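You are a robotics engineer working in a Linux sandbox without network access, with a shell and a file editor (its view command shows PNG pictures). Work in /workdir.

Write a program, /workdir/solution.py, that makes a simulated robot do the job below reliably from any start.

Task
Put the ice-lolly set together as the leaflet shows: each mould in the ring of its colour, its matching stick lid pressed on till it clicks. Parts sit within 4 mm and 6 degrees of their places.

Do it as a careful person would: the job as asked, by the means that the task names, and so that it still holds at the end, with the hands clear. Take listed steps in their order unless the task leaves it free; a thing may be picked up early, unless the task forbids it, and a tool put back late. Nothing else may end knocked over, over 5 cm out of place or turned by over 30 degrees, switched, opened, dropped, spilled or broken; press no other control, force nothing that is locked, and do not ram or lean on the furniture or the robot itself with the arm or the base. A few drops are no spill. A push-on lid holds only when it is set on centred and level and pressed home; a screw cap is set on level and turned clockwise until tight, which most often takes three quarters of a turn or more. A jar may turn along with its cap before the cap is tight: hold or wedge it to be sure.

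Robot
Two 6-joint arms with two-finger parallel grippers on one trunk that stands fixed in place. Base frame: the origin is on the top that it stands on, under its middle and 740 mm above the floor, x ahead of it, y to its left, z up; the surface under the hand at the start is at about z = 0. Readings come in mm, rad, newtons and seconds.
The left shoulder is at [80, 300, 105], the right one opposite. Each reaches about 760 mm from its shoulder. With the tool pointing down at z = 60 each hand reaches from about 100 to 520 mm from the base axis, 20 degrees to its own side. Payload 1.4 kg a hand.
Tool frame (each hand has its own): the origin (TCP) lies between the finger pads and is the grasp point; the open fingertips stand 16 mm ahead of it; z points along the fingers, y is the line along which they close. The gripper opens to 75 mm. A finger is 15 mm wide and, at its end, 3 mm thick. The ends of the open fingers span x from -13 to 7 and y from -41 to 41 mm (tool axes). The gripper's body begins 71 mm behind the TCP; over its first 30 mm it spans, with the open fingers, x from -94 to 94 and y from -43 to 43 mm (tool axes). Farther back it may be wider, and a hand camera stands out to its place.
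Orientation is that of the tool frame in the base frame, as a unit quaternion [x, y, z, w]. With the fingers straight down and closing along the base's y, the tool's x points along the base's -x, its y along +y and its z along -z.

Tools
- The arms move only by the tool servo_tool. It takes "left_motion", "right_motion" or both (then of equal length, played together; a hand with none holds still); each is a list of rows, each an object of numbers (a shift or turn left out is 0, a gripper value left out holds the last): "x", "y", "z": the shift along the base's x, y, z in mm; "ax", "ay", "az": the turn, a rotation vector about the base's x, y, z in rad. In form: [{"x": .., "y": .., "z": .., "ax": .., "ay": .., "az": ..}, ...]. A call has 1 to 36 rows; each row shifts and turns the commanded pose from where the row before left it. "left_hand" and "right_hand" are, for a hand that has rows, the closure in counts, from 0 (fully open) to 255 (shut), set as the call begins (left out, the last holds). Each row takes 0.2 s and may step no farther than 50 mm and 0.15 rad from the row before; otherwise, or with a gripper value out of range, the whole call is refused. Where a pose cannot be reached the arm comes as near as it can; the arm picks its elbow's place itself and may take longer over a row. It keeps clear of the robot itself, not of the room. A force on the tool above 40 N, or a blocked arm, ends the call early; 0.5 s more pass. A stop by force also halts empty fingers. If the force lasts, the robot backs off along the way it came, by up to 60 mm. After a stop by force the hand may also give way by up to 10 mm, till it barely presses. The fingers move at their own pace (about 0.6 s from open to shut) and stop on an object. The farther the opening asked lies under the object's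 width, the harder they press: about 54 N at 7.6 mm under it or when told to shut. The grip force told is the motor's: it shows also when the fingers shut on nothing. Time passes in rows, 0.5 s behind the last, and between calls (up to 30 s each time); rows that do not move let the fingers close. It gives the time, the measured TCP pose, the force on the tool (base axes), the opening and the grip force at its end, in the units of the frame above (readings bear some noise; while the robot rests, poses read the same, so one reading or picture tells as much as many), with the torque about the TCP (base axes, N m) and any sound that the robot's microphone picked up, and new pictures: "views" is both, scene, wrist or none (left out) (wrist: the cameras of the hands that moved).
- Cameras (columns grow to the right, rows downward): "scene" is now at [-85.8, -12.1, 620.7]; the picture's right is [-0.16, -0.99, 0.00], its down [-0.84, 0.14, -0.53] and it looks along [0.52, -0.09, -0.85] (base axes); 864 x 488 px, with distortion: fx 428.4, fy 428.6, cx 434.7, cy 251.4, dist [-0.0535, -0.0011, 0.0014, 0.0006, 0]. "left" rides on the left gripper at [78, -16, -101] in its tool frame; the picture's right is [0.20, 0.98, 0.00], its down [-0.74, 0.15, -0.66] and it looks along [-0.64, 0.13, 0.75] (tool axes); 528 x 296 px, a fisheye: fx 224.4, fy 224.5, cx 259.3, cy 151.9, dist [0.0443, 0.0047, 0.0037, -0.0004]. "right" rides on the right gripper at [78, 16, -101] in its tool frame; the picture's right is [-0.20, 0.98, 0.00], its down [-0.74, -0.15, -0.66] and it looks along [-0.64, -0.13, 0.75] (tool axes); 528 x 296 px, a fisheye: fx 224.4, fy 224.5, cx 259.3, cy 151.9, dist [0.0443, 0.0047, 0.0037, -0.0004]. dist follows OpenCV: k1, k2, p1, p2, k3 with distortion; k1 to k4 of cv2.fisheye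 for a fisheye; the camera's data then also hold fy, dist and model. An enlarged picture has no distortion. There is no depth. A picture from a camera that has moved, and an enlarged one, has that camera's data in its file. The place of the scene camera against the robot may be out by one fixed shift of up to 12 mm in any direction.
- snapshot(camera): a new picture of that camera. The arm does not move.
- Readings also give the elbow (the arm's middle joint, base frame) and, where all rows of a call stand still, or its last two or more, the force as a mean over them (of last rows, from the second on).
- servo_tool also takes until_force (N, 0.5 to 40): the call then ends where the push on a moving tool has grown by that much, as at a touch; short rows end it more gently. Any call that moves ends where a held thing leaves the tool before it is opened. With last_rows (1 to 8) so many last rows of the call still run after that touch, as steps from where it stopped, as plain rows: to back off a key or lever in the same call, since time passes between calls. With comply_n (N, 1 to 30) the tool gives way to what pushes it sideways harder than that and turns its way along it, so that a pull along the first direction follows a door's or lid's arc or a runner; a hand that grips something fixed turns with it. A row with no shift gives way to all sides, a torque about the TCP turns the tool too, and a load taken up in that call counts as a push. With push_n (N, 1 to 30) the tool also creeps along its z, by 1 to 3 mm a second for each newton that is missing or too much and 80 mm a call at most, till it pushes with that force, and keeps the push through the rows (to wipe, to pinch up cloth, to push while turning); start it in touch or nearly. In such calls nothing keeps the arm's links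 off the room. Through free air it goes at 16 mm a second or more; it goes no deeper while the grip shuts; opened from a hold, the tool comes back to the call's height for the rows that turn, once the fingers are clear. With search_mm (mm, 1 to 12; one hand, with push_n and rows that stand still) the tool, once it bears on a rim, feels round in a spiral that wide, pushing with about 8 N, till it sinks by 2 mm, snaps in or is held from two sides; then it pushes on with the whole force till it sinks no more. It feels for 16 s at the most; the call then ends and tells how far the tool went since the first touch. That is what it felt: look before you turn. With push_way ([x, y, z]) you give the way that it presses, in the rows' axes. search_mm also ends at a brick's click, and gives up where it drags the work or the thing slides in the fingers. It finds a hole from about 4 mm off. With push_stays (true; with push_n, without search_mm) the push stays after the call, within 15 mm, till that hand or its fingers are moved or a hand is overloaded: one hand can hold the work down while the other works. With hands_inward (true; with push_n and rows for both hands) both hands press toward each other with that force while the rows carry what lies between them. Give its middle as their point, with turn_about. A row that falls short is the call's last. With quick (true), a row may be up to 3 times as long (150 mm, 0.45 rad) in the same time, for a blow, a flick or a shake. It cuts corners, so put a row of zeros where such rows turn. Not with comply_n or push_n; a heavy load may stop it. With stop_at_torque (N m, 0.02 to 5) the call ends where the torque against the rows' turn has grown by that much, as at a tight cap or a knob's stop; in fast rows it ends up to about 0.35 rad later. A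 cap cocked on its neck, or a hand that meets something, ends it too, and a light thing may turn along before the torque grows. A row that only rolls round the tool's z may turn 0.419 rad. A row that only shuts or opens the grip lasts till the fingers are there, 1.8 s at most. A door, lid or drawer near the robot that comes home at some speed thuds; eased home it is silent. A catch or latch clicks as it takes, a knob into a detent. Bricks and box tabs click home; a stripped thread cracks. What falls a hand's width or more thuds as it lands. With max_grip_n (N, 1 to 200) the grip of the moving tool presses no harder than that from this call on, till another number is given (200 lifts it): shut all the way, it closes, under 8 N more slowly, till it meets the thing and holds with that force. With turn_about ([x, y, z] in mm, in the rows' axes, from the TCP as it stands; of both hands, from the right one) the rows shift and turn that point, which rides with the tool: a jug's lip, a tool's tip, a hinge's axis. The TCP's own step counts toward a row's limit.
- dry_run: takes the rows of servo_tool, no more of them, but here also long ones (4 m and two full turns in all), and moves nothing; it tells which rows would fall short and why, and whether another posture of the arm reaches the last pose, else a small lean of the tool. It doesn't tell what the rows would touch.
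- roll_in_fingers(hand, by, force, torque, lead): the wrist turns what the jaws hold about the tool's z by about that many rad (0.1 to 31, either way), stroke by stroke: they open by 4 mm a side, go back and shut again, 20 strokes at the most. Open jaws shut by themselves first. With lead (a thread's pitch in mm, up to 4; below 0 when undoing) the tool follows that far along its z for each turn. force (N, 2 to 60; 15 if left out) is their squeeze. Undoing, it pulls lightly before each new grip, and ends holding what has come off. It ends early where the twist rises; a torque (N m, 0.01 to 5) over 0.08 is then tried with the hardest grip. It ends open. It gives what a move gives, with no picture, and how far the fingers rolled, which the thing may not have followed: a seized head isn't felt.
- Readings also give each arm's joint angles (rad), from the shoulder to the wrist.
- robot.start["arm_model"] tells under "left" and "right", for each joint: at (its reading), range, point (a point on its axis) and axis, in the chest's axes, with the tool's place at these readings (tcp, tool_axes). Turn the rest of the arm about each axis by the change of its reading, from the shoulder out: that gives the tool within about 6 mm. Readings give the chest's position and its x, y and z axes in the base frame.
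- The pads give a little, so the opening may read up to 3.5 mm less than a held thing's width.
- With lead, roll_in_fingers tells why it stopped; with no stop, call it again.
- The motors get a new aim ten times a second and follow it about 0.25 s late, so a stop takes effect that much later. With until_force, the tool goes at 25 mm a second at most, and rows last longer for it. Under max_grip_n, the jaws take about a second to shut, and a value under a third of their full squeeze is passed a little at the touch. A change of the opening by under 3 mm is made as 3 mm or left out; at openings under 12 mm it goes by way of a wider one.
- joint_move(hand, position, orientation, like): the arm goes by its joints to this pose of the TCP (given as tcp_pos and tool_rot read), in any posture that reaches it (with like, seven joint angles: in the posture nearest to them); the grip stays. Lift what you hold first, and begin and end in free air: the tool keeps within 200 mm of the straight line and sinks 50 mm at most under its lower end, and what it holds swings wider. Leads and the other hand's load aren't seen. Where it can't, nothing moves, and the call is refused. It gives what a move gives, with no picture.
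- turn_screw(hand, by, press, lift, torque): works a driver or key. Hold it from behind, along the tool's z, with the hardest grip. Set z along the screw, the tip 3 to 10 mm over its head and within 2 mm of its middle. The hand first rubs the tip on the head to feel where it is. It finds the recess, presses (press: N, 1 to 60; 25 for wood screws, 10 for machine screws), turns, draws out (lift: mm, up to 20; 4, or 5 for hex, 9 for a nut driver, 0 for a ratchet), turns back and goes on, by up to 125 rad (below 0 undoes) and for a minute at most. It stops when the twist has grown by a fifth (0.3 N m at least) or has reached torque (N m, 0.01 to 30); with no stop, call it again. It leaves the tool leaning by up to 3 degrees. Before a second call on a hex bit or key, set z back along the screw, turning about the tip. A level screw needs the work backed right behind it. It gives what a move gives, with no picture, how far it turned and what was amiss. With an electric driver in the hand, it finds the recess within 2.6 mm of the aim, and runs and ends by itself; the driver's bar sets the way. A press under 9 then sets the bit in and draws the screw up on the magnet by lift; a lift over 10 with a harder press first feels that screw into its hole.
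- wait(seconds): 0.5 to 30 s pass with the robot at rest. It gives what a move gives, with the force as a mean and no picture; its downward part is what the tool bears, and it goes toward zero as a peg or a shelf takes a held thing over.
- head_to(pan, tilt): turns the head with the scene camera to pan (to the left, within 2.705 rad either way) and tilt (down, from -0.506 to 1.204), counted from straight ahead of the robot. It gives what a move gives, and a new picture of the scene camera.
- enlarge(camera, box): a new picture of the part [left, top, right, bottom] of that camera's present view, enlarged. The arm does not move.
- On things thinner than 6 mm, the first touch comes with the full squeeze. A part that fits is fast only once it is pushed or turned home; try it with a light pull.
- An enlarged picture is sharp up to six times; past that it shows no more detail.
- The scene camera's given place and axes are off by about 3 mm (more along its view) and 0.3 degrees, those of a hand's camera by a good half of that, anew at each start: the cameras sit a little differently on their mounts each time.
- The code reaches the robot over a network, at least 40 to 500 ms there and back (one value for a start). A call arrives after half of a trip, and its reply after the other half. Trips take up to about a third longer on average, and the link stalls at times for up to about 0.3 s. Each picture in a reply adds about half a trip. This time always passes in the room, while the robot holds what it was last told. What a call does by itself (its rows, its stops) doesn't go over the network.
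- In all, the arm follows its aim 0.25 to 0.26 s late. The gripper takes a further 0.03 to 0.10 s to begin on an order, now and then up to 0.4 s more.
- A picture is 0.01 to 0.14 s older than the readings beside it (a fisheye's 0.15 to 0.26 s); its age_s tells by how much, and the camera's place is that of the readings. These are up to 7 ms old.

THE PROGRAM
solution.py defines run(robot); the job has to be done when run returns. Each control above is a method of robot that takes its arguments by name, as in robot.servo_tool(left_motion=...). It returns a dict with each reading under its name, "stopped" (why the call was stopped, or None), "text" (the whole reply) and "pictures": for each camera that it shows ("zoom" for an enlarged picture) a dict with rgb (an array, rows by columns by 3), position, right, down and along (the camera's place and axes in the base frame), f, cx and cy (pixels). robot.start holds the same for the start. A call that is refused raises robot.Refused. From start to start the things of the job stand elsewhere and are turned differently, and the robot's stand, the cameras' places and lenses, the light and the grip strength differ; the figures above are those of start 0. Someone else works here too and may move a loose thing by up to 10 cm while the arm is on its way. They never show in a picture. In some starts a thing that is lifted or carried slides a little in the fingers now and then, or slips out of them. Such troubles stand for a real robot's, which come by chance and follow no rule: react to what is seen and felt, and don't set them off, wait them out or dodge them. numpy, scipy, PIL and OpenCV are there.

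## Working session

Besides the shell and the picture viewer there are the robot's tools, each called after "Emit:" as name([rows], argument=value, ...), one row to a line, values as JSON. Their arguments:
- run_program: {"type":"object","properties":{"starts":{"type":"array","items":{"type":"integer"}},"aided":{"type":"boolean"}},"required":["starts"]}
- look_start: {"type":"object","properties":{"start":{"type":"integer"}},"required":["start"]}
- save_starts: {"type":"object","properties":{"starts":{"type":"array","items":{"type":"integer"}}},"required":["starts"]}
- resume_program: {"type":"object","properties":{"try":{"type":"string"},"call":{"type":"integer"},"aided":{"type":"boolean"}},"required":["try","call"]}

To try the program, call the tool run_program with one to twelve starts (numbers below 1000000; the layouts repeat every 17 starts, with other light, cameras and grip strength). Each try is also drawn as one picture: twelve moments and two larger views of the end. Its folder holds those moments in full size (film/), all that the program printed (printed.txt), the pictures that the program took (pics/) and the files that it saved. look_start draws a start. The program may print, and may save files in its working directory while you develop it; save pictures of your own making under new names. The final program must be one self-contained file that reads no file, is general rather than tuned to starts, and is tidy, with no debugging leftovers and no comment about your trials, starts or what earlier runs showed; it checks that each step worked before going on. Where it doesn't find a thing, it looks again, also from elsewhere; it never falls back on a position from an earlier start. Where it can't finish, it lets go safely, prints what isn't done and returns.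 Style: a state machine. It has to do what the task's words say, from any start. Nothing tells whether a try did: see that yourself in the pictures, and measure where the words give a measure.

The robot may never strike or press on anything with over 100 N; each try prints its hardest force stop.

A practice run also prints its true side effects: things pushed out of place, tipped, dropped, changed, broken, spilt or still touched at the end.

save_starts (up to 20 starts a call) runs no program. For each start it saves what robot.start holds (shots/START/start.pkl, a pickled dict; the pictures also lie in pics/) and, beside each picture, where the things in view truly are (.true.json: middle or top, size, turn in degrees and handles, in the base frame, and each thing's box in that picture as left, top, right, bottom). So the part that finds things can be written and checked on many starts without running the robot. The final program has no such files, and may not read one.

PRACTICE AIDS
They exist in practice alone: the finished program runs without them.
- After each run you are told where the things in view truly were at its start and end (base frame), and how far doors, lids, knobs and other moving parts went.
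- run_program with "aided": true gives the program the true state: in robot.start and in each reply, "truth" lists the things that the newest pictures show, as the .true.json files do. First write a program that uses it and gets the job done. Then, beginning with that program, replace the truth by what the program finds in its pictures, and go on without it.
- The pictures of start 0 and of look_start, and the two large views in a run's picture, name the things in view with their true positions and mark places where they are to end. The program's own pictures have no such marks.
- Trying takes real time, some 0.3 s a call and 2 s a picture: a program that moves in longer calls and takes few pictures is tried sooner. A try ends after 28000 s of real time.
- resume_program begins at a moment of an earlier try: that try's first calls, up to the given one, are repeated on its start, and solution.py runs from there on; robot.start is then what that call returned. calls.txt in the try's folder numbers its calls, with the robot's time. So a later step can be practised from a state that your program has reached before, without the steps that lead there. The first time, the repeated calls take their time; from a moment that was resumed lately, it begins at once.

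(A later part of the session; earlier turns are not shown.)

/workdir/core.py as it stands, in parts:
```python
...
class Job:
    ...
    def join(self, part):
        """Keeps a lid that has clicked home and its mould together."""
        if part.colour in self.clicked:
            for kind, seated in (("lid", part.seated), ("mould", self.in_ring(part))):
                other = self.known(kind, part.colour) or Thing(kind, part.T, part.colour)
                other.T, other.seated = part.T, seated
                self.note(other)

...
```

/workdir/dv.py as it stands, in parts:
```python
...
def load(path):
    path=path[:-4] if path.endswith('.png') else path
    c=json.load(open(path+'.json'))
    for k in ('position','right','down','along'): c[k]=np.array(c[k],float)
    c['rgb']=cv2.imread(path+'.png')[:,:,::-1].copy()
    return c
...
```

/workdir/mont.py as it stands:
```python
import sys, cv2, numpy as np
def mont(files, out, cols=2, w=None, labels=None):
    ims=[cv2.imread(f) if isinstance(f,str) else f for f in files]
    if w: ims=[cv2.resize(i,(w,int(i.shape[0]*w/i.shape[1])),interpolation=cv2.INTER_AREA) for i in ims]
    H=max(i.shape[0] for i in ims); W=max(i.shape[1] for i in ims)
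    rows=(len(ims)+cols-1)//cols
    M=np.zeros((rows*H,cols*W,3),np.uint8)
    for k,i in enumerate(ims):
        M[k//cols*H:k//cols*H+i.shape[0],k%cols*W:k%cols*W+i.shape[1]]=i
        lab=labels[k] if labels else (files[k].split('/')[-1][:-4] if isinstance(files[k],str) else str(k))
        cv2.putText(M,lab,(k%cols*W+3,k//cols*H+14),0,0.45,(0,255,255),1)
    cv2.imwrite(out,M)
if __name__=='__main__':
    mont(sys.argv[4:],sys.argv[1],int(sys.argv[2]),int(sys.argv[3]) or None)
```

Emit:
run_program(starts=[152,153,154,155,156,157,158,159,160,161,162,163])

```text
start 152: the program ran to its end; ended at 1056 s after 534 calls; force stops 0; side effects: none; picture: runs/044_start152/film.png
truly, at the start (base frame, mm): steel lolly stand middle [381.0, 9.0, 34.0], turned 158.0 degrees; white rack plate middle [246.0, -279.0, 25.0], turned 177.0 degrees; green lolly mould middle [524.0, 263.0, 51.0], turned -9.0 degrees; purple lolly mould middle [516.0, 344.0, 51.0], turned 136.0 degrees; orange lolly mould middle [474.0, 191.0, 51.0], turned 89.0 degrees; yellow lolly mould middle [280.0, 404.0, 51.0], turned -162.0 degrees; red lolly mould middle [235.0, 293.0, 51.0], turned -70.0 degrees; blue lolly mould middle [324.0, 231.0, 51.0], turned -95.0 degrees; blue stick lid middle [497.0, -205.0, 56.0], turned -90.0 degrees; yellow stick lid middle [497.0, -285.0, 56.0], turned -90.0 degrees; red stick lid middle [559.0, -394.0, 24.0], turned -3.0 degrees; orange stick lid middle [373.0, -159.0, 32.0], turned -141.0 degrees; green stick lid middle [390.0, -373.0, 32.0], turned -27.0 degrees; purple stick lid middle [474.0, -445.0, 24.0], turned -37.0 degrees; right mould board middle [375.0, -285.0, 32.0], turned -90.0 degrees; left mould board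 middle [375.0, 307.0, 22.0], turned -95.0 degrees
truly, at the end (base frame, mm): steel lolly stand middle [381.0, 9.0, 34.0], turned 158.0 degrees; white rack plate middle [381.0, 10.0, 67.0], turned 158.0 degrees; green lolly mould middle [457.0, 27.0, 55.0], turned -40.0 degrees; purple lolly mould middle [340.0, 77.0, 55.0], turned 94.0 degrees; orange lolly mould middle [364.0, -33.0, 55.0], turned 50.0 degrees; yellow lolly mould middle [306.0, -8.0, 55.0], turned 82.0 degrees; red lolly mould middle [423.0, -57.0, 55.0], turned -169.0 degrees; blue lolly mould middle [399.0, 52.0, 55.0], turned -108.0 degrees; blue stick lid middle [399.0, 52.0, 89.0], turned -37.0 degrees; yellow stick lid middle [306.0, -8.0, 89.0], turned -37.0 degrees; red stick lid middle [423.0, -57.0, 89.0], turned -154.0 degrees; orange stick lid middle [364.0, -33.0, 89.0], turned -175.0 degrees; green stick lid middle [457.0, 27.0, 89.0], turned 109.0 degrees; purple stick lid middle [340.0, 77.0, 89.0], turned -49.0 degrees
carry: the right arm was stopped: stopped in row 27 (right hand): the held thing left the tool; the commanded pose is now the measured one

start 153: the program ran to its end; ended at 1148 s after 544 calls; force stops 0; side effects: none; picture: runs/044_start153/film.png
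truly, at the start (base frame, mm): steel lolly stand middle [353.0, -59.0, 34.0], turned 92.0 degrees; white rack plate middle [246.0, -367.0, 25.0], turned -111.0 degrees; green lolly mould middle [490.0, 233.0, 51.0], turned -99.0 degrees; purple lolly mould middle [415.0, 225.0, 51.0], turned -90.0 degrees; orange lolly mould middle [503.0, 124.0, 51.0], turned 50.0 degrees; yellow lolly mould middle [131.0, 140.0, 19.0], turned 90.0 degrees; red lolly mould middle [245.0, 219.0, 51.0], turned 163.0 degrees; blue lolly mould middle [498.0, 307.0, 51.0], turned -89.0 degrees; blue stick lid middle [526.0, -132.0, 24.0], turned -152.0 degrees; yellow stick lid middle [555.0, -363.0, 24.0], turned -26.0 degrees; red stick lid middle [441.0, -552.0, 24.0], turned -120.0 degrees; orange stick lid middle [414.0, -301.0, 56.0], turned -85.0 degrees; green stick lid middle [421.0, -381.0, 56.0], turned -85.0 degrees; purple stick lid middle [429.0, -460.0, 56.0], turned -85.0 degrees; left mould board middle [375.0, 225.0, 22.0], turned -90.0 degrees; small teal t-shirt middle [369.0, 449.0, 43.0], its own corners (two of the hem, then the upper outer ends) [[363.0, 514.0, 5.0], [372.0, 456.0, 5.0], [263.0, 413.0, 5.0], [444.0, 502.0, 5.0]], the middle of its top edge [347.0, 403.0, 12.0], 16% lying open
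truly, at the end (base frame, mm): steel lolly stand middle [353.0, -59.0, 34.0], turned 92.0 degrees; white rack plate middle [353.0, -60.0, 67.0], turned 92.0 degrees; green lolly mould middle [402.0, -123.0, 55.0], turned -93.0 degrees; purple lolly mould middle [397.0, 5.0, 55.0], turned -113.0 degrees; orange lolly mould middle [308.0, -63.0, 55.0], turned -45.0 degrees; yellow lolly mould middle [305.0, 3.0, 55.0], turned -24.0 degrees; red lolly mould middle [309.0, -126.0, 55.0], turned 147.0 degrees; blue lolly mould middle [400.0, -59.0, 55.0], turned -140.0 degrees; blue stick lid middle [400.0, -59.0, 89.0], turned -166.0 degrees; yellow stick lid middle [305.0, 3.0, 89.0], turned -177.0 degrees; red stick lid middle [309.0, -126.0, 89.0], turned 178.0 degrees; orange stick lid middle [308.0, -63.0, 89.0], turned -35.0 degrees; green stick lid middle [402.0, -123.0, 89.0], turned -33.0 degrees; purple stick lid middle [397.0, 5.0, 89.0], turned -13.0 degrees
carry: the right arm was stopped: stopped in row 24 (right hand): the held thing left the tool; the commanded pose is now the measured one

start 154: the program ran to its end; ended at 1019 s after 479 calls; force stops 0; side effects: none; picture: runs/044_start154/film.png
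truly, at the start (base frame, mm): steel lolly stand middle [345.0, -80.0, 34.0], turned -90.0 degrees; white rack plate middle [214.0, -420.0, 25.0], turned 96.0 degrees; green lolly mould middle [313.0, 87.0, 51.0], turned -12.0 degrees; purple lolly mould middle [415.0, 225.0, 51.0], turned -90.0 degrees; orange lolly mould middle [415.0, 145.0, 51.0], turned -90.0 degrees; yellow lolly mould middle [266.0, 187.0, 51.0], turned 157.0 degrees; red lolly mould middle [330.0, 225.0, 51.0], turned -90.0 degrees; blue lolly mould middle [497.0, 242.0, 51.0], turned 142.0 degrees; blue stick lid middle [524.0, -21.0, 24.0], turned 42.0 degrees; yellow stick lid middle [560.0, -406.0, 24.0], turned -38.0 degrees; red stick lid middle [497.0, -465.0, 56.0], turned -90.0 degrees; orange stick lid middle [550.0, -159.0, 24.0], turned -52.0 degrees; green stick lid middle [423.0, -470.0, 30.0], turned 162.0 degrees; purple stick lid middle [553.0, -535.0, 24.0], turned -2.0 degrees; left mould board middle [375.0, 225.0, 22.0], turned -90.0 degrees; small teal t-shirt middle [369.0, 449.0, 43.0], its own corners (two of the hem, then the upper outer ends) [[363.0, 514.0, 5.0], [372.0, 456.0, 5.0], [263.0, 413.0, 5.0], [444.0, 502.0, 5.0]], the middle of its top edge [347.0, 403.0, 12.0], 16% lying open
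truly, at the end (base frame, mm): steel lolly stand middle [345.0, -80.0, 34.0], turned -90.0 degrees; white rack plate middle [346.0, -79.0, 67.0], turned -90.0 degrees; green lolly mould middle [301.0, -15.0, 55.0], turned -15.0 degrees; purple lolly mould middle [300.0, -142.0, 55.0], turned -141.0 degrees; orange lolly mould middle [393.0, -80.0, 55.0], turned -105.0 degrees; yellow lolly mould middle [392.0, -142.0, 55.0], turned 133.0 degrees; red lolly mould middle [392.0, -16.0, 55.0], turned -91.0 degrees; blue lolly mould middle [301.0, -80.0, 55.0], turned 110.0 degrees; blue stick lid middle [301.0, -80.0, 89.0], turned 175.0 degrees; yellow stick lid middle [392.0, -142.0, 89.0], turned -110.0 degrees; red stick lid middle [392.0, -16.0, 89.0], turned -31.0 degrees; orange stick lid middle [393.0, -80.0, 89.0], turned 180.0 degrees; green stick lid middle [301.0, -15.0, 89.0], turned -90.0 degrees; purple stick lid middle [300.0, -142.0, 89.0], turned -28.0 degrees

start 155: the program ran to its end; ended at 1101 s after 483 calls; force stops 0; side effects: none; picture: runs/044_start155/film.png
truly, at the start (base frame, mm): steel lolly stand middle [299.0, -79.0, 34.0], turned 76.0 degrees; white rack plate middle [255.0, -432.0, 25.0], turned 83.0 degrees; green lolly mould middle [528.0, 210.0, 51.0], turned -115.0 degrees; purple lolly mould middle [415.0, 225.0, 51.0], turned -90.0 degrees; orange lolly mould middle [511.0, 135.0, 51.0], turned -95.0 degrees; yellow lolly mould middle [266.0, 303.0, 51.0], turned 177.0 degrees; red lolly mould middle [245.0, 218.0, 51.0], turned 81.0 degrees; blue lolly mould middle [330.0, 145.0, 51.0], turned -90.0 degrees; blue stick lid middle [554.0, -152.0, 17.0], turned -128.0 degrees; yellow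 stick lid middle [494.0, -377.0, 56.0], turned -90.0 degrees; red stick lid middle [552.0, -438.0, 24.0], turned -24.0 degrees; orange stick lid middle [488.0, -110.0, 24.0], turned -173.0 degrees; green stick lid middle [419.0, -378.0, 56.0], turned -90.0 degrees; purple stick lid middle [467.0, -536.0, 24.0], turned -24.0 degrees; left mould board middle [375.0, 225.0, 22.0], turned -90.0 degrees; small teal t-shirt middle [369.0, 449.0, 43.0], its own corners (two of the hem, then the upper outer ends) [[363.0, 514.0, 5.0], [372.0, 456.0, 5.0], [263.0, 413.0, 5.0], [444.0, 502.0, 5.0]], the middle of its top edge [347.0, 403.0, 12.0], 16% lying open
truly, at the end (base frame, mm): steel lolly stand middle [299.0, -79.0, 34.0], turned 76.0 degrees; white rack plate middle [299.0, -80.0, 67.0], turned 76.0 degrees; green lolly mould middle [330.0, -152.0, 55.0], turned -176.0 degrees; purple lolly mould middle [359.0, -28.0, 55.0], turned -108.0 degrees; orange lolly mould middle [256.0, -68.0, 55.0], turned 151.0 degrees; yellow lolly mould middle [271.0, -6.0, 55.0], turned 57.0 degrees; red lolly mould middle [238.0, -131.0, 55.0], turned -31.0 degrees; blue lolly mould middle [344.0, -90.0, 55.0], turned -120.0 degrees; blue stick lid middle [344.0, -90.0, 89.0], turned -7.0 degrees; yellow stick lid middle [271.0, -6.0, 89.0], turned -17.0 degrees; red stick lid middle [238.0, -131.0, 89.0], turned -46.0 degrees; orange stick lid middle [256.0, -68.0, 89.0], turned -147.0 degrees; green stick lid middle [330.0, -152.0, 89.0], turned -27.0 degrees; purple stick lid middle [359.0, -28.0, 89.0], turned -176.0 degrees

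start 156: the program ran to its end; ended at 845 s after 421 calls; force stops 0; side effects: none; picture: runs/044_start156/film.png
truly, at the start (base frame, mm): steel lolly stand middle [351.0, -1.0, 34.0], turned 169.0 degrees; white rack plate middle [204.0, -303.0, 25.0], turned -90.0 degrees; green lolly mould middle [451.0, 339.0, 51.0], turned -43.0 degrees; purple lolly mould middle [456.0, 230.0, 51.0], turned 78.0 degrees; orange lolly mould middle [419.0, 161.0, 51.0], turned -140.0 degrees; yellow lolly mould middle [189.0, 376.0, 51.0], turned 124.0 degrees; red lolly mould middle [175.0, 234.0, 51.0], turned -69.0 degrees; blue lolly mould middle [280.0, 195.0, 51.0], turned -90.0 degrees; blue stick lid middle [445.0, -156.0, 24.0], turned 114.0 degrees; yellow stick lid middle [573.0, -418.0, 24.0], turned -109.0 degrees; red stick lid middle [404.0, -399.0, 56.0], turned -100.0 degrees; orange stick lid middle [357.0, -229.0, 56.0], turned -100.0 degrees; green stick lid middle [343.0, -308.0, 56.0], turned -100.0 degrees; purple stick lid middle [330.0, -386.0, 56.0], turned -100.0 degrees; right mould board middle [297.0, -300.0, 32.0], turned -100.0 degrees; left mould board middle [325.0, 275.0, 22.0], turned -90.0 degrees
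truly, at the end (base frame, mm): steel lolly stand middle [351.0, -1.0, 34.0], turned 169.0 degrees; white rack plate middle [352.0, -1.0, 67.0], turned 169.0 degrees; green lolly mould middle [425.0, 32.0, 55.0], turned -77.0 degrees; purple lolly mould middle [299.0, 56.0, 55.0], turned 40.0 degrees; orange lolly mould middle [345.0, -47.0, 55.0], turned -176.0 degrees; yellow lolly mould middle [281.0, -33.0, 55.0], turned -24.0 degrees; red lolly mould middle [406.0, -59.0, 55.0], turned -146.0 degrees; blue lolly mould middle [362.0, 43.0, 55.0], turned 11.0 degrees; blue stick lid middle [362.0, 43.0, 89.0], turned 179.0 degrees; yellow stick lid middle [281.0, -33.0, 89.0], turned 142.0 degrees; red stick lid middle [406.0, -59.0, 89.0], turned -25.0 degrees; orange stick lid middle [345.0, -47.0, 89.0], turned -44.0 degrees; green stick lid middle [425.0, 32.0, 89.0], turned -2.0 degrees; purple stick lid middle [299.0, 56.0, 89.0], turned 8.0 degrees

start 157: the program ran to its end; ended at 3011 s after 1983 calls; force stops 0; side effects: none; picture: runs/044_start157/film.png
truly, at the start (base frame, mm): steel lolly stand middle [376.0, -162.0, 34.0], turned -145.0 degrees; white rack plate middle [249.0, -478.0, 25.0], turned 110.0 degrees; green lolly mould middle [415.0, 205.0, 51.0], turned -90.0 degrees; purple lolly mould middle [488.0, 108.0, 51.0], turned -165.0 degrees; orange lolly mould middle [415.0, 45.0, 51.0], turned -90.0 degrees; yellow lolly mould middle [330.0, 205.0, 51.0], turned -90.0 degrees; red lolly mould middle [244.0, 202.0, 51.0], turned -163.0 degrees; blue lolly mould middle [495.0, 181.0, 51.0], turned 52.0 degrees; blue stick lid middle [545.0, -233.0, 24.0], turned -82.0 degrees; yellow stick lid middle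 [580.0, -459.0, 17.0], turned 73.0 degrees; red stick lid middle [497.0, -565.0, 56.0], turned -90.0 degrees; orange stick lid middle [422.0, -405.0, 56.0], turned -90.0 degrees; green stick lid middle [422.0, -485.0, 56.0], turned -90.0 degrees; purple stick lid middle [422.0, -565.0, 56.0], turned -90.0 degrees; small teal t-shirt middle [366.0, 349.0, 42.0], its own corners (two of the hem, then the upper outer ends) [[363.0, 414.0, 5.0], [372.0, 356.0, 5.0], [263.0, 313.0, 5.0], [444.0, 402.0, 5.0]], the middle of its top edge [346.0, 303.0, 12.0], 17% lying open; washing basket middle [355.0, 355.0, 45.0], turned 180.0 degrees
truly, at the end (base frame, mm): steel lolly stand middle [376.0, -162.0, 34.0], turned -145.0 degrees; white rack plate middle [376.0, -163.0, 67.0], turned -145.0 degrees; green lolly mould middle [403.0, -87.0, 55.0], turned -100.0 degrees; purple lolly mould middle [297.0, -162.0, 55.0], turned 143.0 degrees; orange lolly mould middle [403.0, -200.0, 55.0], turned -143.0 degrees; yellow lolly mould middle [349.0, -238.0, 55.0], turned 170.0 degrees; red lolly mould middle [455.0, -164.0, 55.0], turned 132.0 degrees; blue lolly mould middle [349.0, -125.0, 55.0], turned -25.0 degrees; blue stick lid middle [349.0, -125.0, 89.0], turned 171.0 degrees; yellow stick lid middle [254.0, 356.0, 28.0], turned -128.0 degrees; red stick lid middle [455.0, -164.0, 89.0], turned -39.0 degrees; orange stick lid middle [403.0, -200.0, 89.0], turned -60.0 degrees; green stick lid middle [403.0, -87.0, 89.0], turned -33.0 degrees; purple stick lid middle [297.0, -162.0, 89.0], turned -41.0 degrees
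seat_plate: the plate did not go down into its place
seat_lid: the yellow lid did not go down into its place
seat_lid: the yellow lid did not go down into its place
seat_lid: the yellow lid did not go down into its place
seat_lid: the yellow lid did not go down into its place
seat_lid: the yellow lid did not go down into its place
reach: the yellow lid is not where it was
reach: the yellow lid is not where it was
reach: the yellow lid is not where it was
reach: the yellow lid is not where it was
reach: the yellow lid is not where it was
reach: the yellow lid is not where it was
grasp: the fingers closed to 0.0 mm on the yellow lid
reach: the yellow lid is not where it was
reach: the yellow lid is not where it was
reach: the yellow lid is not where it was
reach: the yellow lid is not where it was
not done: the yellow lid is not in its place

start 158: the program ran to its end; ended at 1159 s after 470 calls; force stops 0; side effects: none; picture: runs/044_start158/film.png
truly, at the start (base frame, mm): steel lolly stand middle [373.0, -196.0, 34.0], turned 173.0 degrees; white rack plate middle [242.0, -512.0, 25.0], turned 167.0 degrees; green lolly mould middle [415.0, 205.0, 51.0], turned -90.0 degrees; purple lolly mould middle [415.0, 125.0, 51.0], turned -90.0 degrees; orange lolly mould middle [428.0, -88.0, 23.0], turned -16.0 degrees; yellow lolly mould middle [238.0, 176.0, 51.0], turned -16.0 degrees; red lolly mould middle [206.0, 91.0, 43.0], turned 131.0 degrees; blue lolly mould middle [481.0, 103.0, 51.0], turned -148.0 degrees; blue stick lid middle [497.0, -405.0, 56.0], turned -90.0 degrees; yellow stick lid middle [497.0, -485.0, 56.0], turned -90.0 degrees; red stick lid middle [545.0, -653.0, 24.0], turned -96.0 degrees; orange stick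 lid middle [514.0, -221.0, 17.0], turned -157.0 degrees; green stick lid middle [422.0, -485.0, 56.0], turned -90.0 degrees; purple stick lid middle [414.0, -651.0, 24.0], turned -130.0 degrees; small teal t-shirt middle [369.0, 349.0, 42.0], its own corners (two of the hem, then the upper outer ends) [[363.0, 414.0, 5.0], [372.0, 356.0, 5.0], [263.0, 313.0, 5.0], [444.0, 402.0, 5.0]], the middle of its top edge [347.0, 303.0, 12.0], 17% lying open; washing basket middle [355.0, 355.0, 45.0], turned 180.0 degrees
truly, at the end (base frame, mm): steel lolly stand middle [373.0, -196.0, 34.0], turned 173.0 degrees; white rack plate middle [373.0, -196.0, 67.0], turned 173.0 degrees; green lolly mould middle [442.0, -158.0, 55.0], turned -119.0 degrees; purple lolly mould middle [315.0, -143.0, 55.0], turned -116.0 degrees; orange lolly mould middle [367.0, -242.0, 55.0], turned 28.0 degrees; yellow lolly mould middle [304.0, -234.0, 55.0], turned -34.0 degrees; red lolly mould middle [430.0, -250.0, 55.0], turned 70.0 degrees; blue lolly mould middle [380.0, -149.0, 55.0], turned -168.0 degrees; blue stick lid middle [380.0, -149.0, 89.0], turned -54.0 degrees; yellow stick lid middle [304.0, -234.0, 89.0], turned -8.0 degrees; red stick lid middle [430.0, -250.0, 89.0], turned -138.0 degrees; orange stick lid middle [367.0, -242.0, 89.0], turned -99.0 degrees; green stick lid middle [442.0, -158.0, 89.0], turned -44.0 degrees; purple stick lid middle [315.0, -143.0, 89.0], turned -108.0 degrees

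start 159: the program ran to its end; ended at 1118 s after 545 calls; force stops 0; side effects: none; picture: runs/044_start159/film.png
truly, at the start (base frame, mm): steel lolly stand middle [329.0, 45.0, 34.0], turned -26.0 degrees; white rack plate middle [269.0, -388.0, 25.0], turned -80.0 degrees; green lolly mould middle [483.0, 336.0, 51.0], turned -59.0 degrees; purple lolly mould middle [415.0, 325.0, 51.0], turned -90.0 degrees; orange lolly mould middle [515.0, 208.0, 51.0], turned 155.0 degrees; yellow lolly mould middle [257.0, 266.0, 51.0], turned 123.0 degrees; red lolly mould middle [265.0, 419.0, 51.0], turned -145.0 degrees; blue lolly mould middle [330.0, 245.0, 51.0], turned -90.0 degrees; blue stick lid middle [555.0, -106.0, 24.0], turned 81.0 degrees; yellow stick lid middle [482.0, -294.0, 56.0], turned -91.0 degrees; red stick lid middle [414.0, -521.0, 24.0], turned 132.0 degrees; orange stick lid middle [517.0, 31.0, 24.0], turned 2.0 degrees; green stick lid middle [407.0, -293.0, 56.0], turned -91.0 degrees; purple stick lid middle [404.0, -487.0, 24.0], turned -109.0 degrees; right mould board middle [360.0, -292.0, 32.0], turned -91.0 degrees; left mould board middle [375.0, 325.0, 22.0], turned -90.0 degrees
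truly, at the end (base frame, mm): steel lolly stand middle [329.0, 45.0, 34.0], turned -26.0 degrees; white rack plate middle [330.0, 46.0, 67.0], turned -26.0 degrees; green lolly mould middle [253.0, 32.0, 55.0], turned -121.0 degrees; purple lolly mould middle [367.0, -23.0, 55.0], turned -120.0 degrees; orange lolly mould middle [349.0, 87.0, 55.0], turned 178.0 degrees; yellow lolly mould middle [407.0, 60.0, 55.0], turned 50.0 degrees; red lolly mould middle [292.0, 113.0, 55.0], turned 110.0 degrees; blue lolly mould middle [310.0, 4.0, 55.0], turned -112.0 degrees; blue stick lid middle [310.0, 4.0, 89.0], turned 38.0 degrees; yellow stick lid middle [407.0, 60.0, 89.0], turned -40.0 degrees; red stick lid middle [292.0, 113.0, 89.0], turned -83.0 degrees; orange stick lid middle [349.0, 87.0, 89.0], turned -59.0 degrees; green stick lid middle [253.0, 32.0, 89.0], turned -27.0 degrees; purple stick lid middle [367.0, -23.0, 89.0], turned -134.0 degrees
seat_lid: the purple lid did not go down into its place

start 160: the program ran to its end; ended at 1069 s after 517 calls; force stops 0; side effects: none; picture: runs/044_start160/film.png
truly, at the start (base frame, mm): steel lolly stand middle [295.0, 58.0, 34.0], turned -11.0 degrees; white rack plate middle [278.0, -221.0, 25.0], turned -174.0 degrees; green lolly mould middle [497.0, 408.0, 51.0], turned -141.0 degrees; purple lolly mould middle [485.0, 296.0, 51.0], turned -28.0 degrees; orange lolly mould middle [504.0, 50.0, 43.0], turned 59.0 degrees; yellow lolly mould middle [240.0, 381.0, 51.0], turned 180.0 degrees; red lolly mould middle [246.0, 281.0, 51.0], turned -113.0 degrees; blue lolly mould middle [330.0, 245.0, 51.0], turned -90.0 degrees; blue stick lid middle [463.0, -30.0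, 24.0], turned -107.0 degrees; yellow stick lid middle [476.0, -446.0, 24.0], turned -8.0 degrees; red stick lid middle [318.0, -420.0, 32.0], turned -128.0 degrees; orange stick lid middle [439.0, -208.0, 56.0], turned -89.0 degrees; green stick lid middle [440.0, -288.0, 56.0], turned -89.0 degrees; purple stick lid middle [606.0, -534.0, 24.0], turned 64.0 degrees; left mould board middle [375.0, 325.0, 22.0], turned -90.0 degrees; right mould board middle [393.0, -288.0, 32.0], turned -89.0 degrees
truly, at the end (base frame, mm): steel lolly stand middle [295.0, 58.0, 34.0], turned -11.0 degrees; white rack plate middle [295.0, 58.0, 67.0], turned -11.0 degrees; green lolly mould middle [225.0, 26.0, 55.0], turned 156.0 degrees; purple lolly mould middle [349.0, 1.0, 55.0], turned -81.0 degrees; orange lolly mould middle [304.0, 104.0, 55.0], turned 127.0 degrees; yellow lolly mould middle [367.0, 90.0, 55.0], turned -176.0 degrees; red lolly mould middle [241.0, 114.0, 55.0], turned -176.0 degrees; blue lolly mould middle [286.0, 12.0, 55.0], turned -89.0 degrees; blue stick lid middle [286.0, 12.0, 89.0], turned -77.0 degrees; yellow stick lid middle [367.0, 90.0, 89.0], turned 118.0 degrees; red stick lid middle [241.0, 114.0, 89.0], turned -102.0 degrees; orange stick lid middle [304.0, 104.0, 89.0], turned -34.0 degrees; green stick lid middle [225.0, 26.0, 89.0], turned -28.0 degrees; purple stick lid middle [349.0, 1.0, 89.0], turned -111.0 degrees
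seat_plate: the plate did not go down into its place
carry: the right arm was stopped: out of reach

start 161: the program ran to its end; ended at 1340 s after 643 calls; force stops 0; side effects: none; picture: runs/044_start161/film.png
truly, at the start (base frame, mm): steel lolly stand middle [361.0, 7.0, 34.0], turned 179.0 degrees; white rack plate middle [265.0, -237.0, 25.0], turned -93.0 degrees; green lolly mould middle [415.0, 405.0, 51.0], turned -90.0 degrees; purple lolly mould middle [511.0, 402.0, 51.0], turned 68.0 degrees; orange lolly mould middle [395.0, 186.0, 51.0], turned -150.0 degrees; yellow lolly mould middle [330.0, 405.0, 51.0], turned -90.0 degrees; red lolly mould middle [258.0, 380.0, 51.0], turned 118.0 degrees; blue lolly mould middle [619.0, 269.0, 18.0], turned -100.0 degrees; blue stick lid middle [543.0, -129.0, 24.0], turned -30.0 degrees; yellow stick lid middle [497.0, -285.0, 56.0], turned -90.0 degrees; red stick lid middle [376.0, -439.0, 24.0], turned -102.0 degrees; orange stick lid middle [450.0, -129.0, 24.0], turned 52.0 degrees; green stick lid middle [494.0, -485.0, 24.0], turned -83.0 degrees; purple stick lid middle [422.0, -365.0, 56.0], turned -90.0 degrees; left mould board middle [375.0, 325.0, 22.0], turned -90.0 degrees; right mould board middle [375.0, -285.0, 32.0], turned -90.0 degrees
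truly, at the end (base frame, mm): steel lolly stand middle [361.0, 7.0, 34.0], turned 179.0 degrees; white rack plate middle [361.0, 7.0, 67.0], turned 179.0 degrees; green lolly mould middle [427.0, 52.0, 55.0], turned -136.0 degrees; purple lolly mould middle [298.0, 55.0, 55.0], turned 13.0 degrees; orange lolly mould middle [361.0, -39.0, 55.0], turned -163.0 degrees; yellow lolly mould middle [296.0, -38.0, 55.0], turned -136.0 degrees; red lolly mould middle [424.0, -39.0, 55.0], turned -2.0 degrees; blue lolly mould middle [361.0, 55.0, 55.0], turned 72.0 degrees; blue stick lid middle [361.0, 55.0, 89.0], turned 56.0 degrees; yellow stick lid middle [296.0, -38.0, 89.0], turned -47.0 degrees; red stick lid middle [424.0, -39.0, 89.0], turned -144.0 degrees; orange stick lid middle [360.0, -39.0, 89.0], turned -63.0 degrees; green stick lid middle [427.0, 52.0, 89.0], turned 22.0 degrees; purple stick lid middle [298.0, 55.0, 89.0], turned -18.0 degrees
reach: the left arm finds no free way
carry: the right arm was stopped: stopped in row 7 (right hand): the held thing left the tool; the commanded pose is now the measured one
release: the right arm was stopped: out of reach

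start 162: the program ran to its end; ended at 1132 s after 513 calls; force stops 0; side effects: none; picture: runs/044_start162/film.png
truly, at the start (base frame, mm): steel lolly stand middle [303.0, -173.0, 34.0], turned -151.0 degrees; white rack plate middle [226.0, -482.0, 25.0], turned -87.0 degrees; green lolly mould middle [447.0, 206.0, 51.0], turned 13.0 degrees; purple lolly mould middle [499.0, 131.0, 51.0], turned 0.0 degrees; orange lolly mould middle [483.0, 19.0, 51.0], turned 164.0 degrees; yellow lolly mould middle [217.0, 218.0, 51.0], turned 111.0 degrees; red lolly mould middle [209.0, 74.0, 51.0], turned -18.0 degrees; blue lolly mould middle [301.0, 40.0, 51.0], turned -90.0 degrees; blue stick lid middle [471.0, -386.0, 56.0], turned -79.0 degrees; yellow stick lid middle [517.0, -624.0, 23.0], turned 0.0 degrees; red stick lid middle [501.0, -543.0, 56.0], turned -79.0 degrees; orange stick lid middle [352.0, -418.0, 32.0], turned -98.0 degrees; green stick lid middle [412.0, -478.0, 56.0], turned -79.0 degrees; purple stick lid middle [324.0, -690.0, 24.0], turned -30.0 degrees; small teal t-shirt middle [369.0, 349.0, 42.0], its own corners (two of the hem, then the upper outer ends) [[363.0, 414.0, 5.0], [372.0, 356.0, 5.0], [263.0, 313.0, 5.0], [444.0, 402.0, 5.0]], the middle of its top edge [347.0, 303.0, 12.0], 17% lying open; washing basket middle [355.0, 355.0, 45.0], turned 180.0 degrees
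truly, at the end (base frame, mm): steel lolly stand middle [303.0, -173.0, 34.0], turned -151.0 degrees; white rack plate middle [304.0, -173.0, 67.0], turned -151.0 degrees; green lolly mould middle [339.0, -101.0, 55.0], turned 17.0 degrees; purple lolly mould middle [225.0, -165.0, 55.0], turned -48.0 degrees; orange lolly mould middle [327.0, -213.0, 55.0], turned 123.0 degrees; yellow lolly mould middle [270.0, -244.0, 55.0], turned 3.0 degrees; red lolly mould middle [383.0, -181.0, 55.0], turned -67.0 degrees; blue lolly mould middle [282.0, -133.0, 55.0], turned -86.0 degrees; blue stick lid middle [282.0, -133.0, 89.0], turned -19.0 degrees; yellow stick lid middle [270.0, -244.0, 89.0], turned -42.0 degrees; red stick lid middle [383.0, -181.0, 89.0], turned -32.0 degrees; orange stick lid middle [327.0, -213.0, 89.0], turned -160.0 degrees; green stick lid middle [339.0, -101.0, 89.0], turned -11.0 degrees; purple stick lid middle [225.0, -165.0, 89.0], turned -154.0 degrees
reach: the purple lid is not where it was
reach: the left arm finds no free way
carry: the left arm finds no free way

start 163: the program ran to its end; ended at 1834 s after 874 calls; force stops 0; side effects: none; picture: runs/044_start163/film.png
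truly, at the start (base frame, mm): steel lolly stand middle [381.0, -77.0, 34.0], turned -90.0 degrees; white rack plate middle [293.0, -456.0, 25.0], turned 95.0 degrees; green lolly mould middle [510.0, 287.0, 51.0], turned 130.0 degrees; purple lolly mould middle [418.0, 208.0, 51.0], turned -91.0 degrees; orange lolly mould middle [517.0, 84.0, 51.0], turned 88.0 degrees; yellow lolly mould middle [228.0, 231.0, 51.0], turned 62.0 degrees; red lolly mould middle [202.0, 157.0, 43.0], turned -93.0 degrees; blue lolly mould middle [625.0, 216.0, 18.0], turned -100.0 degrees; blue stick lid middle [484.0, -303.0, 56.0], turned -82.0 degrees; yellow stick lid middle [496.0, -382.0, 56.0], turned -82.0 degrees; red stick lid middle [491.0, -595.0, 24.0], turned -5.0 degrees; orange stick lid middle [413.0, -217.0, 24.0], turned 75.0 degrees; green stick lid middle [421.0, -393.0, 56.0], turned -82.0 degrees; purple stick lid middle [507.0, -635.0, 24.0], turned 158.0 degrees; left mould board middle [378.0, 209.0, 22.0], turned -91.0 degrees; small teal t-shirt middle [369.0, 449.0, 43.0], its own corners (two of the hem, then the upper outer ends) [[363.0, 514.0, 5.0], [372.0, 456.0, 5.0], [263.0, 413.0, 5.0], [444.0, 502.0, 5.0]], the middle of its top edge [347.0, 403.0, 12.0], 16% lying open
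truly, at the end (base frame, mm): steel lolly stand middle [381.0, -77.0, 34.0], turned -90.0 degrees; white rack plate middle [382.0, -76.0, 67.0], turned -90.0 degrees; green lolly mould middle [336.0, -12.0, 55.0], turned 80.0 degrees; purple lolly mould middle [336.0, -140.0, 55.0], turned -117.0 degrees; orange lolly mould middle [427.0, -75.0, 55.0], turned 64.0 degrees; yellow lolly mould middle [427.0, -140.0, 55.0], turned 10.0 degrees; red lolly mould middle [428.0, -12.0, 55.0], turned 105.0 degrees; blue lolly mould middle [335.0, -76.0, 55.0], turned 174.0 degrees; blue stick lid middle [335.0, -76.0, 89.0], turned -33.0 degrees; yellow stick lid middle [427.0, -140.0, 89.0], turned -32.0 degrees; red stick lid middle [428.0, -12.0, 89.0], turned 33.0 degrees; orange stick lid middle [427.0, -75.0, 89.0], turned 161.0 degrees; green stick lid middle [336.0, -12.0, 89.0], turned -15.0 degrees; purple stick lid middle [336.0, -140.0, 89.0], turned -74.0 degrees
carry: the right arm was stopped: stopped in row 6 (right hand): the held thing left the tool; the commanded pose is now the measured one
approach: the hand met something on its way to the red mould
approach: the left arm was stopped: out of reach
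approach: the left arm was stopped: out of reach
approach: the left arm was stopped: out of reach
approach: the right arm was stopped: out of reach
approach: the right arm was stopped: out of reach
approach: the left arm was stopped: out of reach
recover: the left arm was stopped: out of reach
seat_lid: the orange lid did not go down into its place
carry: the right arm was stopped: stopped in row 17 (right hand): the held thing left the tool; the commanded pose is now the measured one
approach: the right arm was stopped: out of reach
approach: the right arm was stopped: out of reach
```

View /workdir/runs/044_start157/film.png

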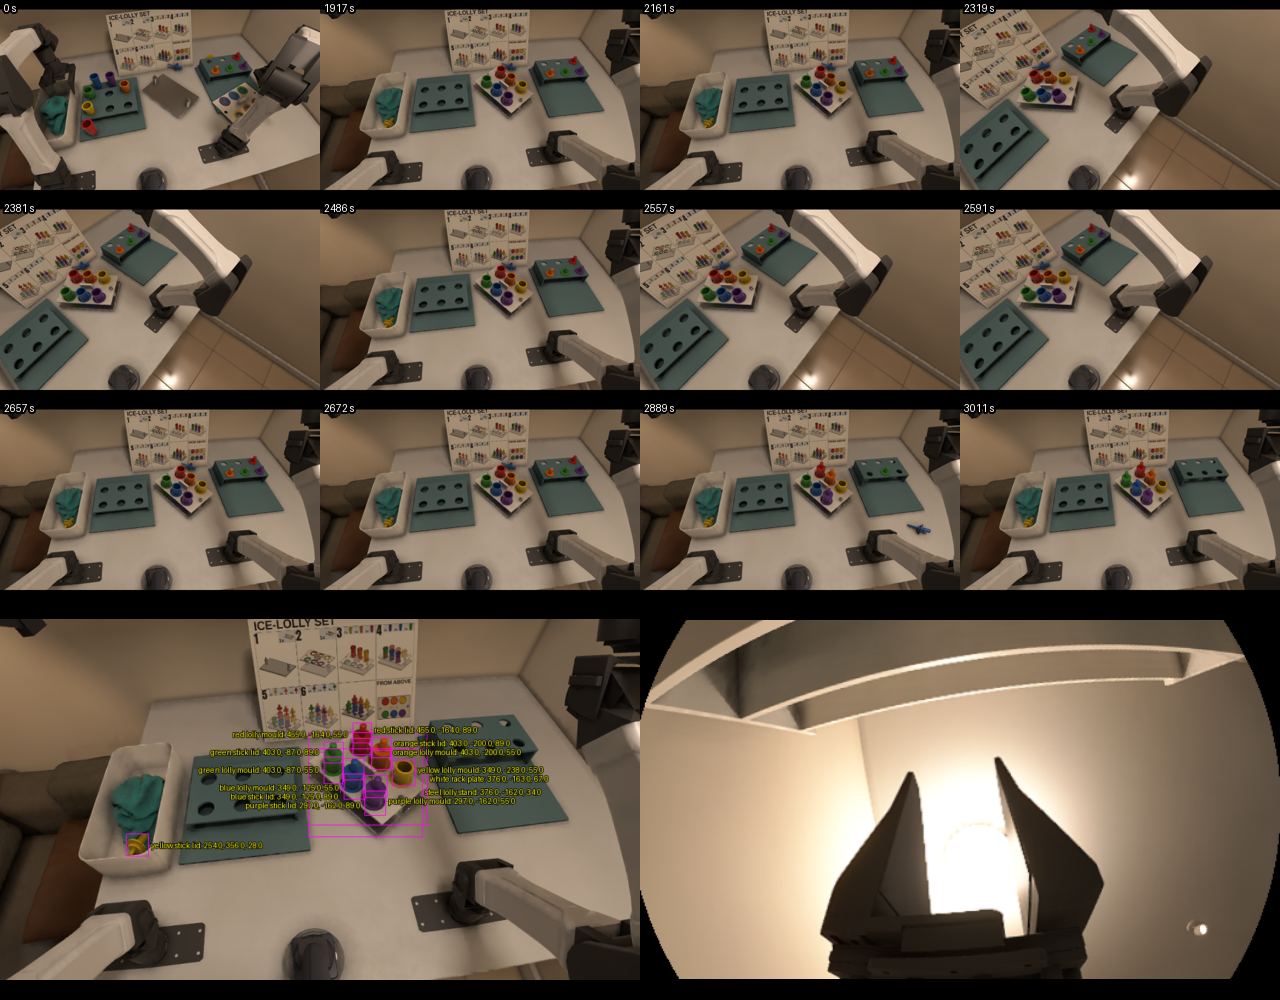

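```bash
cd /workdir; python3 - <<'E'
import glob,os,json,numpy as np
run='runs/044_start157'
calls=[l.split() for l in open(run+'/calls.txt')]; n=[(int(c[0]),c[1]) for c in calls if c[3] in('head_to','enlarge','snapshot')]
pics=[p for p in sorted(glob.glob(run+'/pics/*.png'),key=lambda p:int(os.path.basename(p).split('_')[0])) if '/000_' not in p]
print(len(n),len(pics))
out=[]
for (c,t),p in zip(n,pics):
    j=json.load(open(p[:-4]+'.json')); pos=np.round(j['position']).astype(int)
    if 200<c<460:
        s='S' if pos[0]<0 and pos[2]>560 else f'{pos.tolist()}'
        out.append(f"{c}:{os.path.basename(p)[:-4]}:{s}")
print(' '.join(out))
E
```

```text
1467 1467
203:234_zoom:S 204:235_scene:S 208:239_left:[255, 149, 146] 209:240_zoom:[255, 149, 146] 216:247_zoom:[296, 160, 157] 218:250_zoom:[271, -122, 176] 223:255_zoom:[271, -118, 162] 231:264_zoom:S 232:265_scene:S 234:267_right:[588, -270, 167] 235:268_zoom:[588, -270, 167] 238:271_right:[460, -341, 137] 239:272_zoom:[460, -341, 137] 244:277_zoom:[470, -354, 112] 249:284_zoom:S 250:285_zoom:S 251:286_zoom:S 252:287_zoom:S 253:288_zoom:S 254:289_zoom:S 255:290_zoom:S 256:291_zoom:S 257:292_zoom:S 259:294_right:[518, -335, 221] 260:295_zoom:[518, -335, 221] 263:299_right:[457, -336, 138] 264:300_zoom:[457, -336, 138] 271:307_zoom:[466, -348, 116] 274:310_zoom:[161, 14, 172] 276:312_zoom:[150, -6, 150] 277:313_right:[150, -7, 150] 283:320_zoom:S 284:321_scene:S 288:325_left:[130, 120, 190] 289:326_zoom:[130, 120, 190] 296:333_zoom:[128, 140, 174] 298:335_zoom:[263, -145, 191] 303:341_zoom:[259, -144, 184] 311:349_scene:S 312:350_zoom:S 313:351_zoom:S 314:352_zoom:S 315:353_zoom:S 316:354_zoom:S 317:355_zoom:S 318:356_scene:S 320:358_zoom:[261, -146, 190] 324:362_zoom:[260, -146, 158] 331:369_scene:S 332:370_zoom:S 333:371_zoom:S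 334:372_zoom:S 335:373_zoom:S 336:374_zoom:S 337:375_zoom:S 338:376_scene:S 340:378_zoom:[265, -144, 195] 345:383_zoom:[261, -144, 186] 353:391_zoom:[156, 129, 168] 354:392_left:[155, 129, 168] 361:400_zoom:S 362:401_scene:S 367:406_left:[159, 121, 194] 368:407_zoom:[159, 121, 194] 374:413_zoom:[146, 134, 173] 376:415_zoom:[288, -125, 184] 380:419_zoom:[288, -126, 182] 386:426_scene:S 387:427_zoom:S 388:428_zoom:S 389:429_zoom:S 390:430_zoom:S 391:431_zoom:S 392:432_zoom:S 393:433_scene:S 395:435_zoom:[287, -132, 190] 400:440_zoom:[288, -130, 157] 408:448_scene:S 409:449_zoom:S 410:450_zoom:S 411:451_zoom:S 412:452_zoom:S 413:453_zoom:S 414:454_zoom:S 415:455_scene:S 421:461_zoom:S 422:462_zoom:S 423:463_zoom:S 424:465_zoom:S 425:466_zoom:S 426:467_zoom:S 427:468_zoom:S 428:469_zoom:S 429:470_zoom:S 430:471_scene:S 431:472_zoom:S 432:473_zoom:S 433:474_zoom:S 434:475_zoom:S 435:476_zoom:S 436:477_zoom:S 437:478_zoom:S 438:479_zoom:S 439:480_zoom:S 440:481_scene:S 441:482_scene:S 442:483_zoom:S 443:484_zoom:S 444:485_zoom:S 445:486_zoom:S 446:487_zoom:S 447:488_zoom:S 448:489_zoom:S 449:490_zoom:S 450:491_zoom:S 451:492_scene:S 453:494_right:[313, -248, 183] 454:495_zoom:[313, -248, 183] 456:497_scene:S 457:498_zoom:S 458:499_zoom:S 459:500_zoom:S
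```

```bash
cd /workdir && P=runs/044_start157/pics && python3 mont.py v/pl.png 4 400 $P/333_zoom.png $P/335_zoom.png $P/341_zoom.png $P/358_zoom.png $P/362_zoom.png $P/383_zoom.png $P/413_zoom.png $P/415_zoom.png $P/419_zoom.png $P/440_zoom.png $P/455_scene.png $P/471_scene.png; sed -n 296,332p runs/044_start157/calls.txt | awk '{printf "%s:%s:%s ",$1,$2,substr($4,1,3)}'; echo; sed -n 395,422p runs/044_start157/calls.txt | awk '{printf "%s:%s:%s ",$1,$2,substr($4,1,3)}'
```

```text
296:654.2:enl 297:662.5:ser 298:662.7:enl 299:664.5:ser 300:665.7:ser 301:666.9:ser 302:668.1:ser 303:668.4:enl 304:671.9:ser 305:673.0:ser 306:674.1:ser 307:675.2:ser 308:677.4:ser 309:681.4:ser 310:688.3:ser 311:688.5:sna 312:689.0:enl 313:689.5:enl 314:690.0:enl 315:690.4:enl 316:690.9:enl 317:691.4:enl 318:691.9:sna 319:699.1:ser 320:699.3:enl 321:702.1:ser 322:703.4:ser 323:704.6:ser 324:704.8:enl 325:707.2:ser 326:708.4:ser 327:709.5:ser 328:711.6:ser 329:715.7:ser 330:722.7:ser 331:722.9:sna 332:723.3:enl 
395:841.3:enl 396:844.1:ser 397:845.3:ser 398:846.5:ser 399:847.6:ser 400:847.8:enl 401:850.3:ser 402:851.4:ser 403:852.5:ser 404:853.9:ser 405:856.1:ser 406:860.0:ser 407:867.0:ser 408:867.2:sna 409:867.7:enl 410:868.1:enl 411:868.6:enl 412:869.0:enl 413:869.5:enl 414:870.0:enl 415:870.5:sna 416:896.6:ser 417:901.4:ser 418:903.1:ser 419:911.1:ser 420:915.6:ser 421:915.9:enl 422:916.2:enl 
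```

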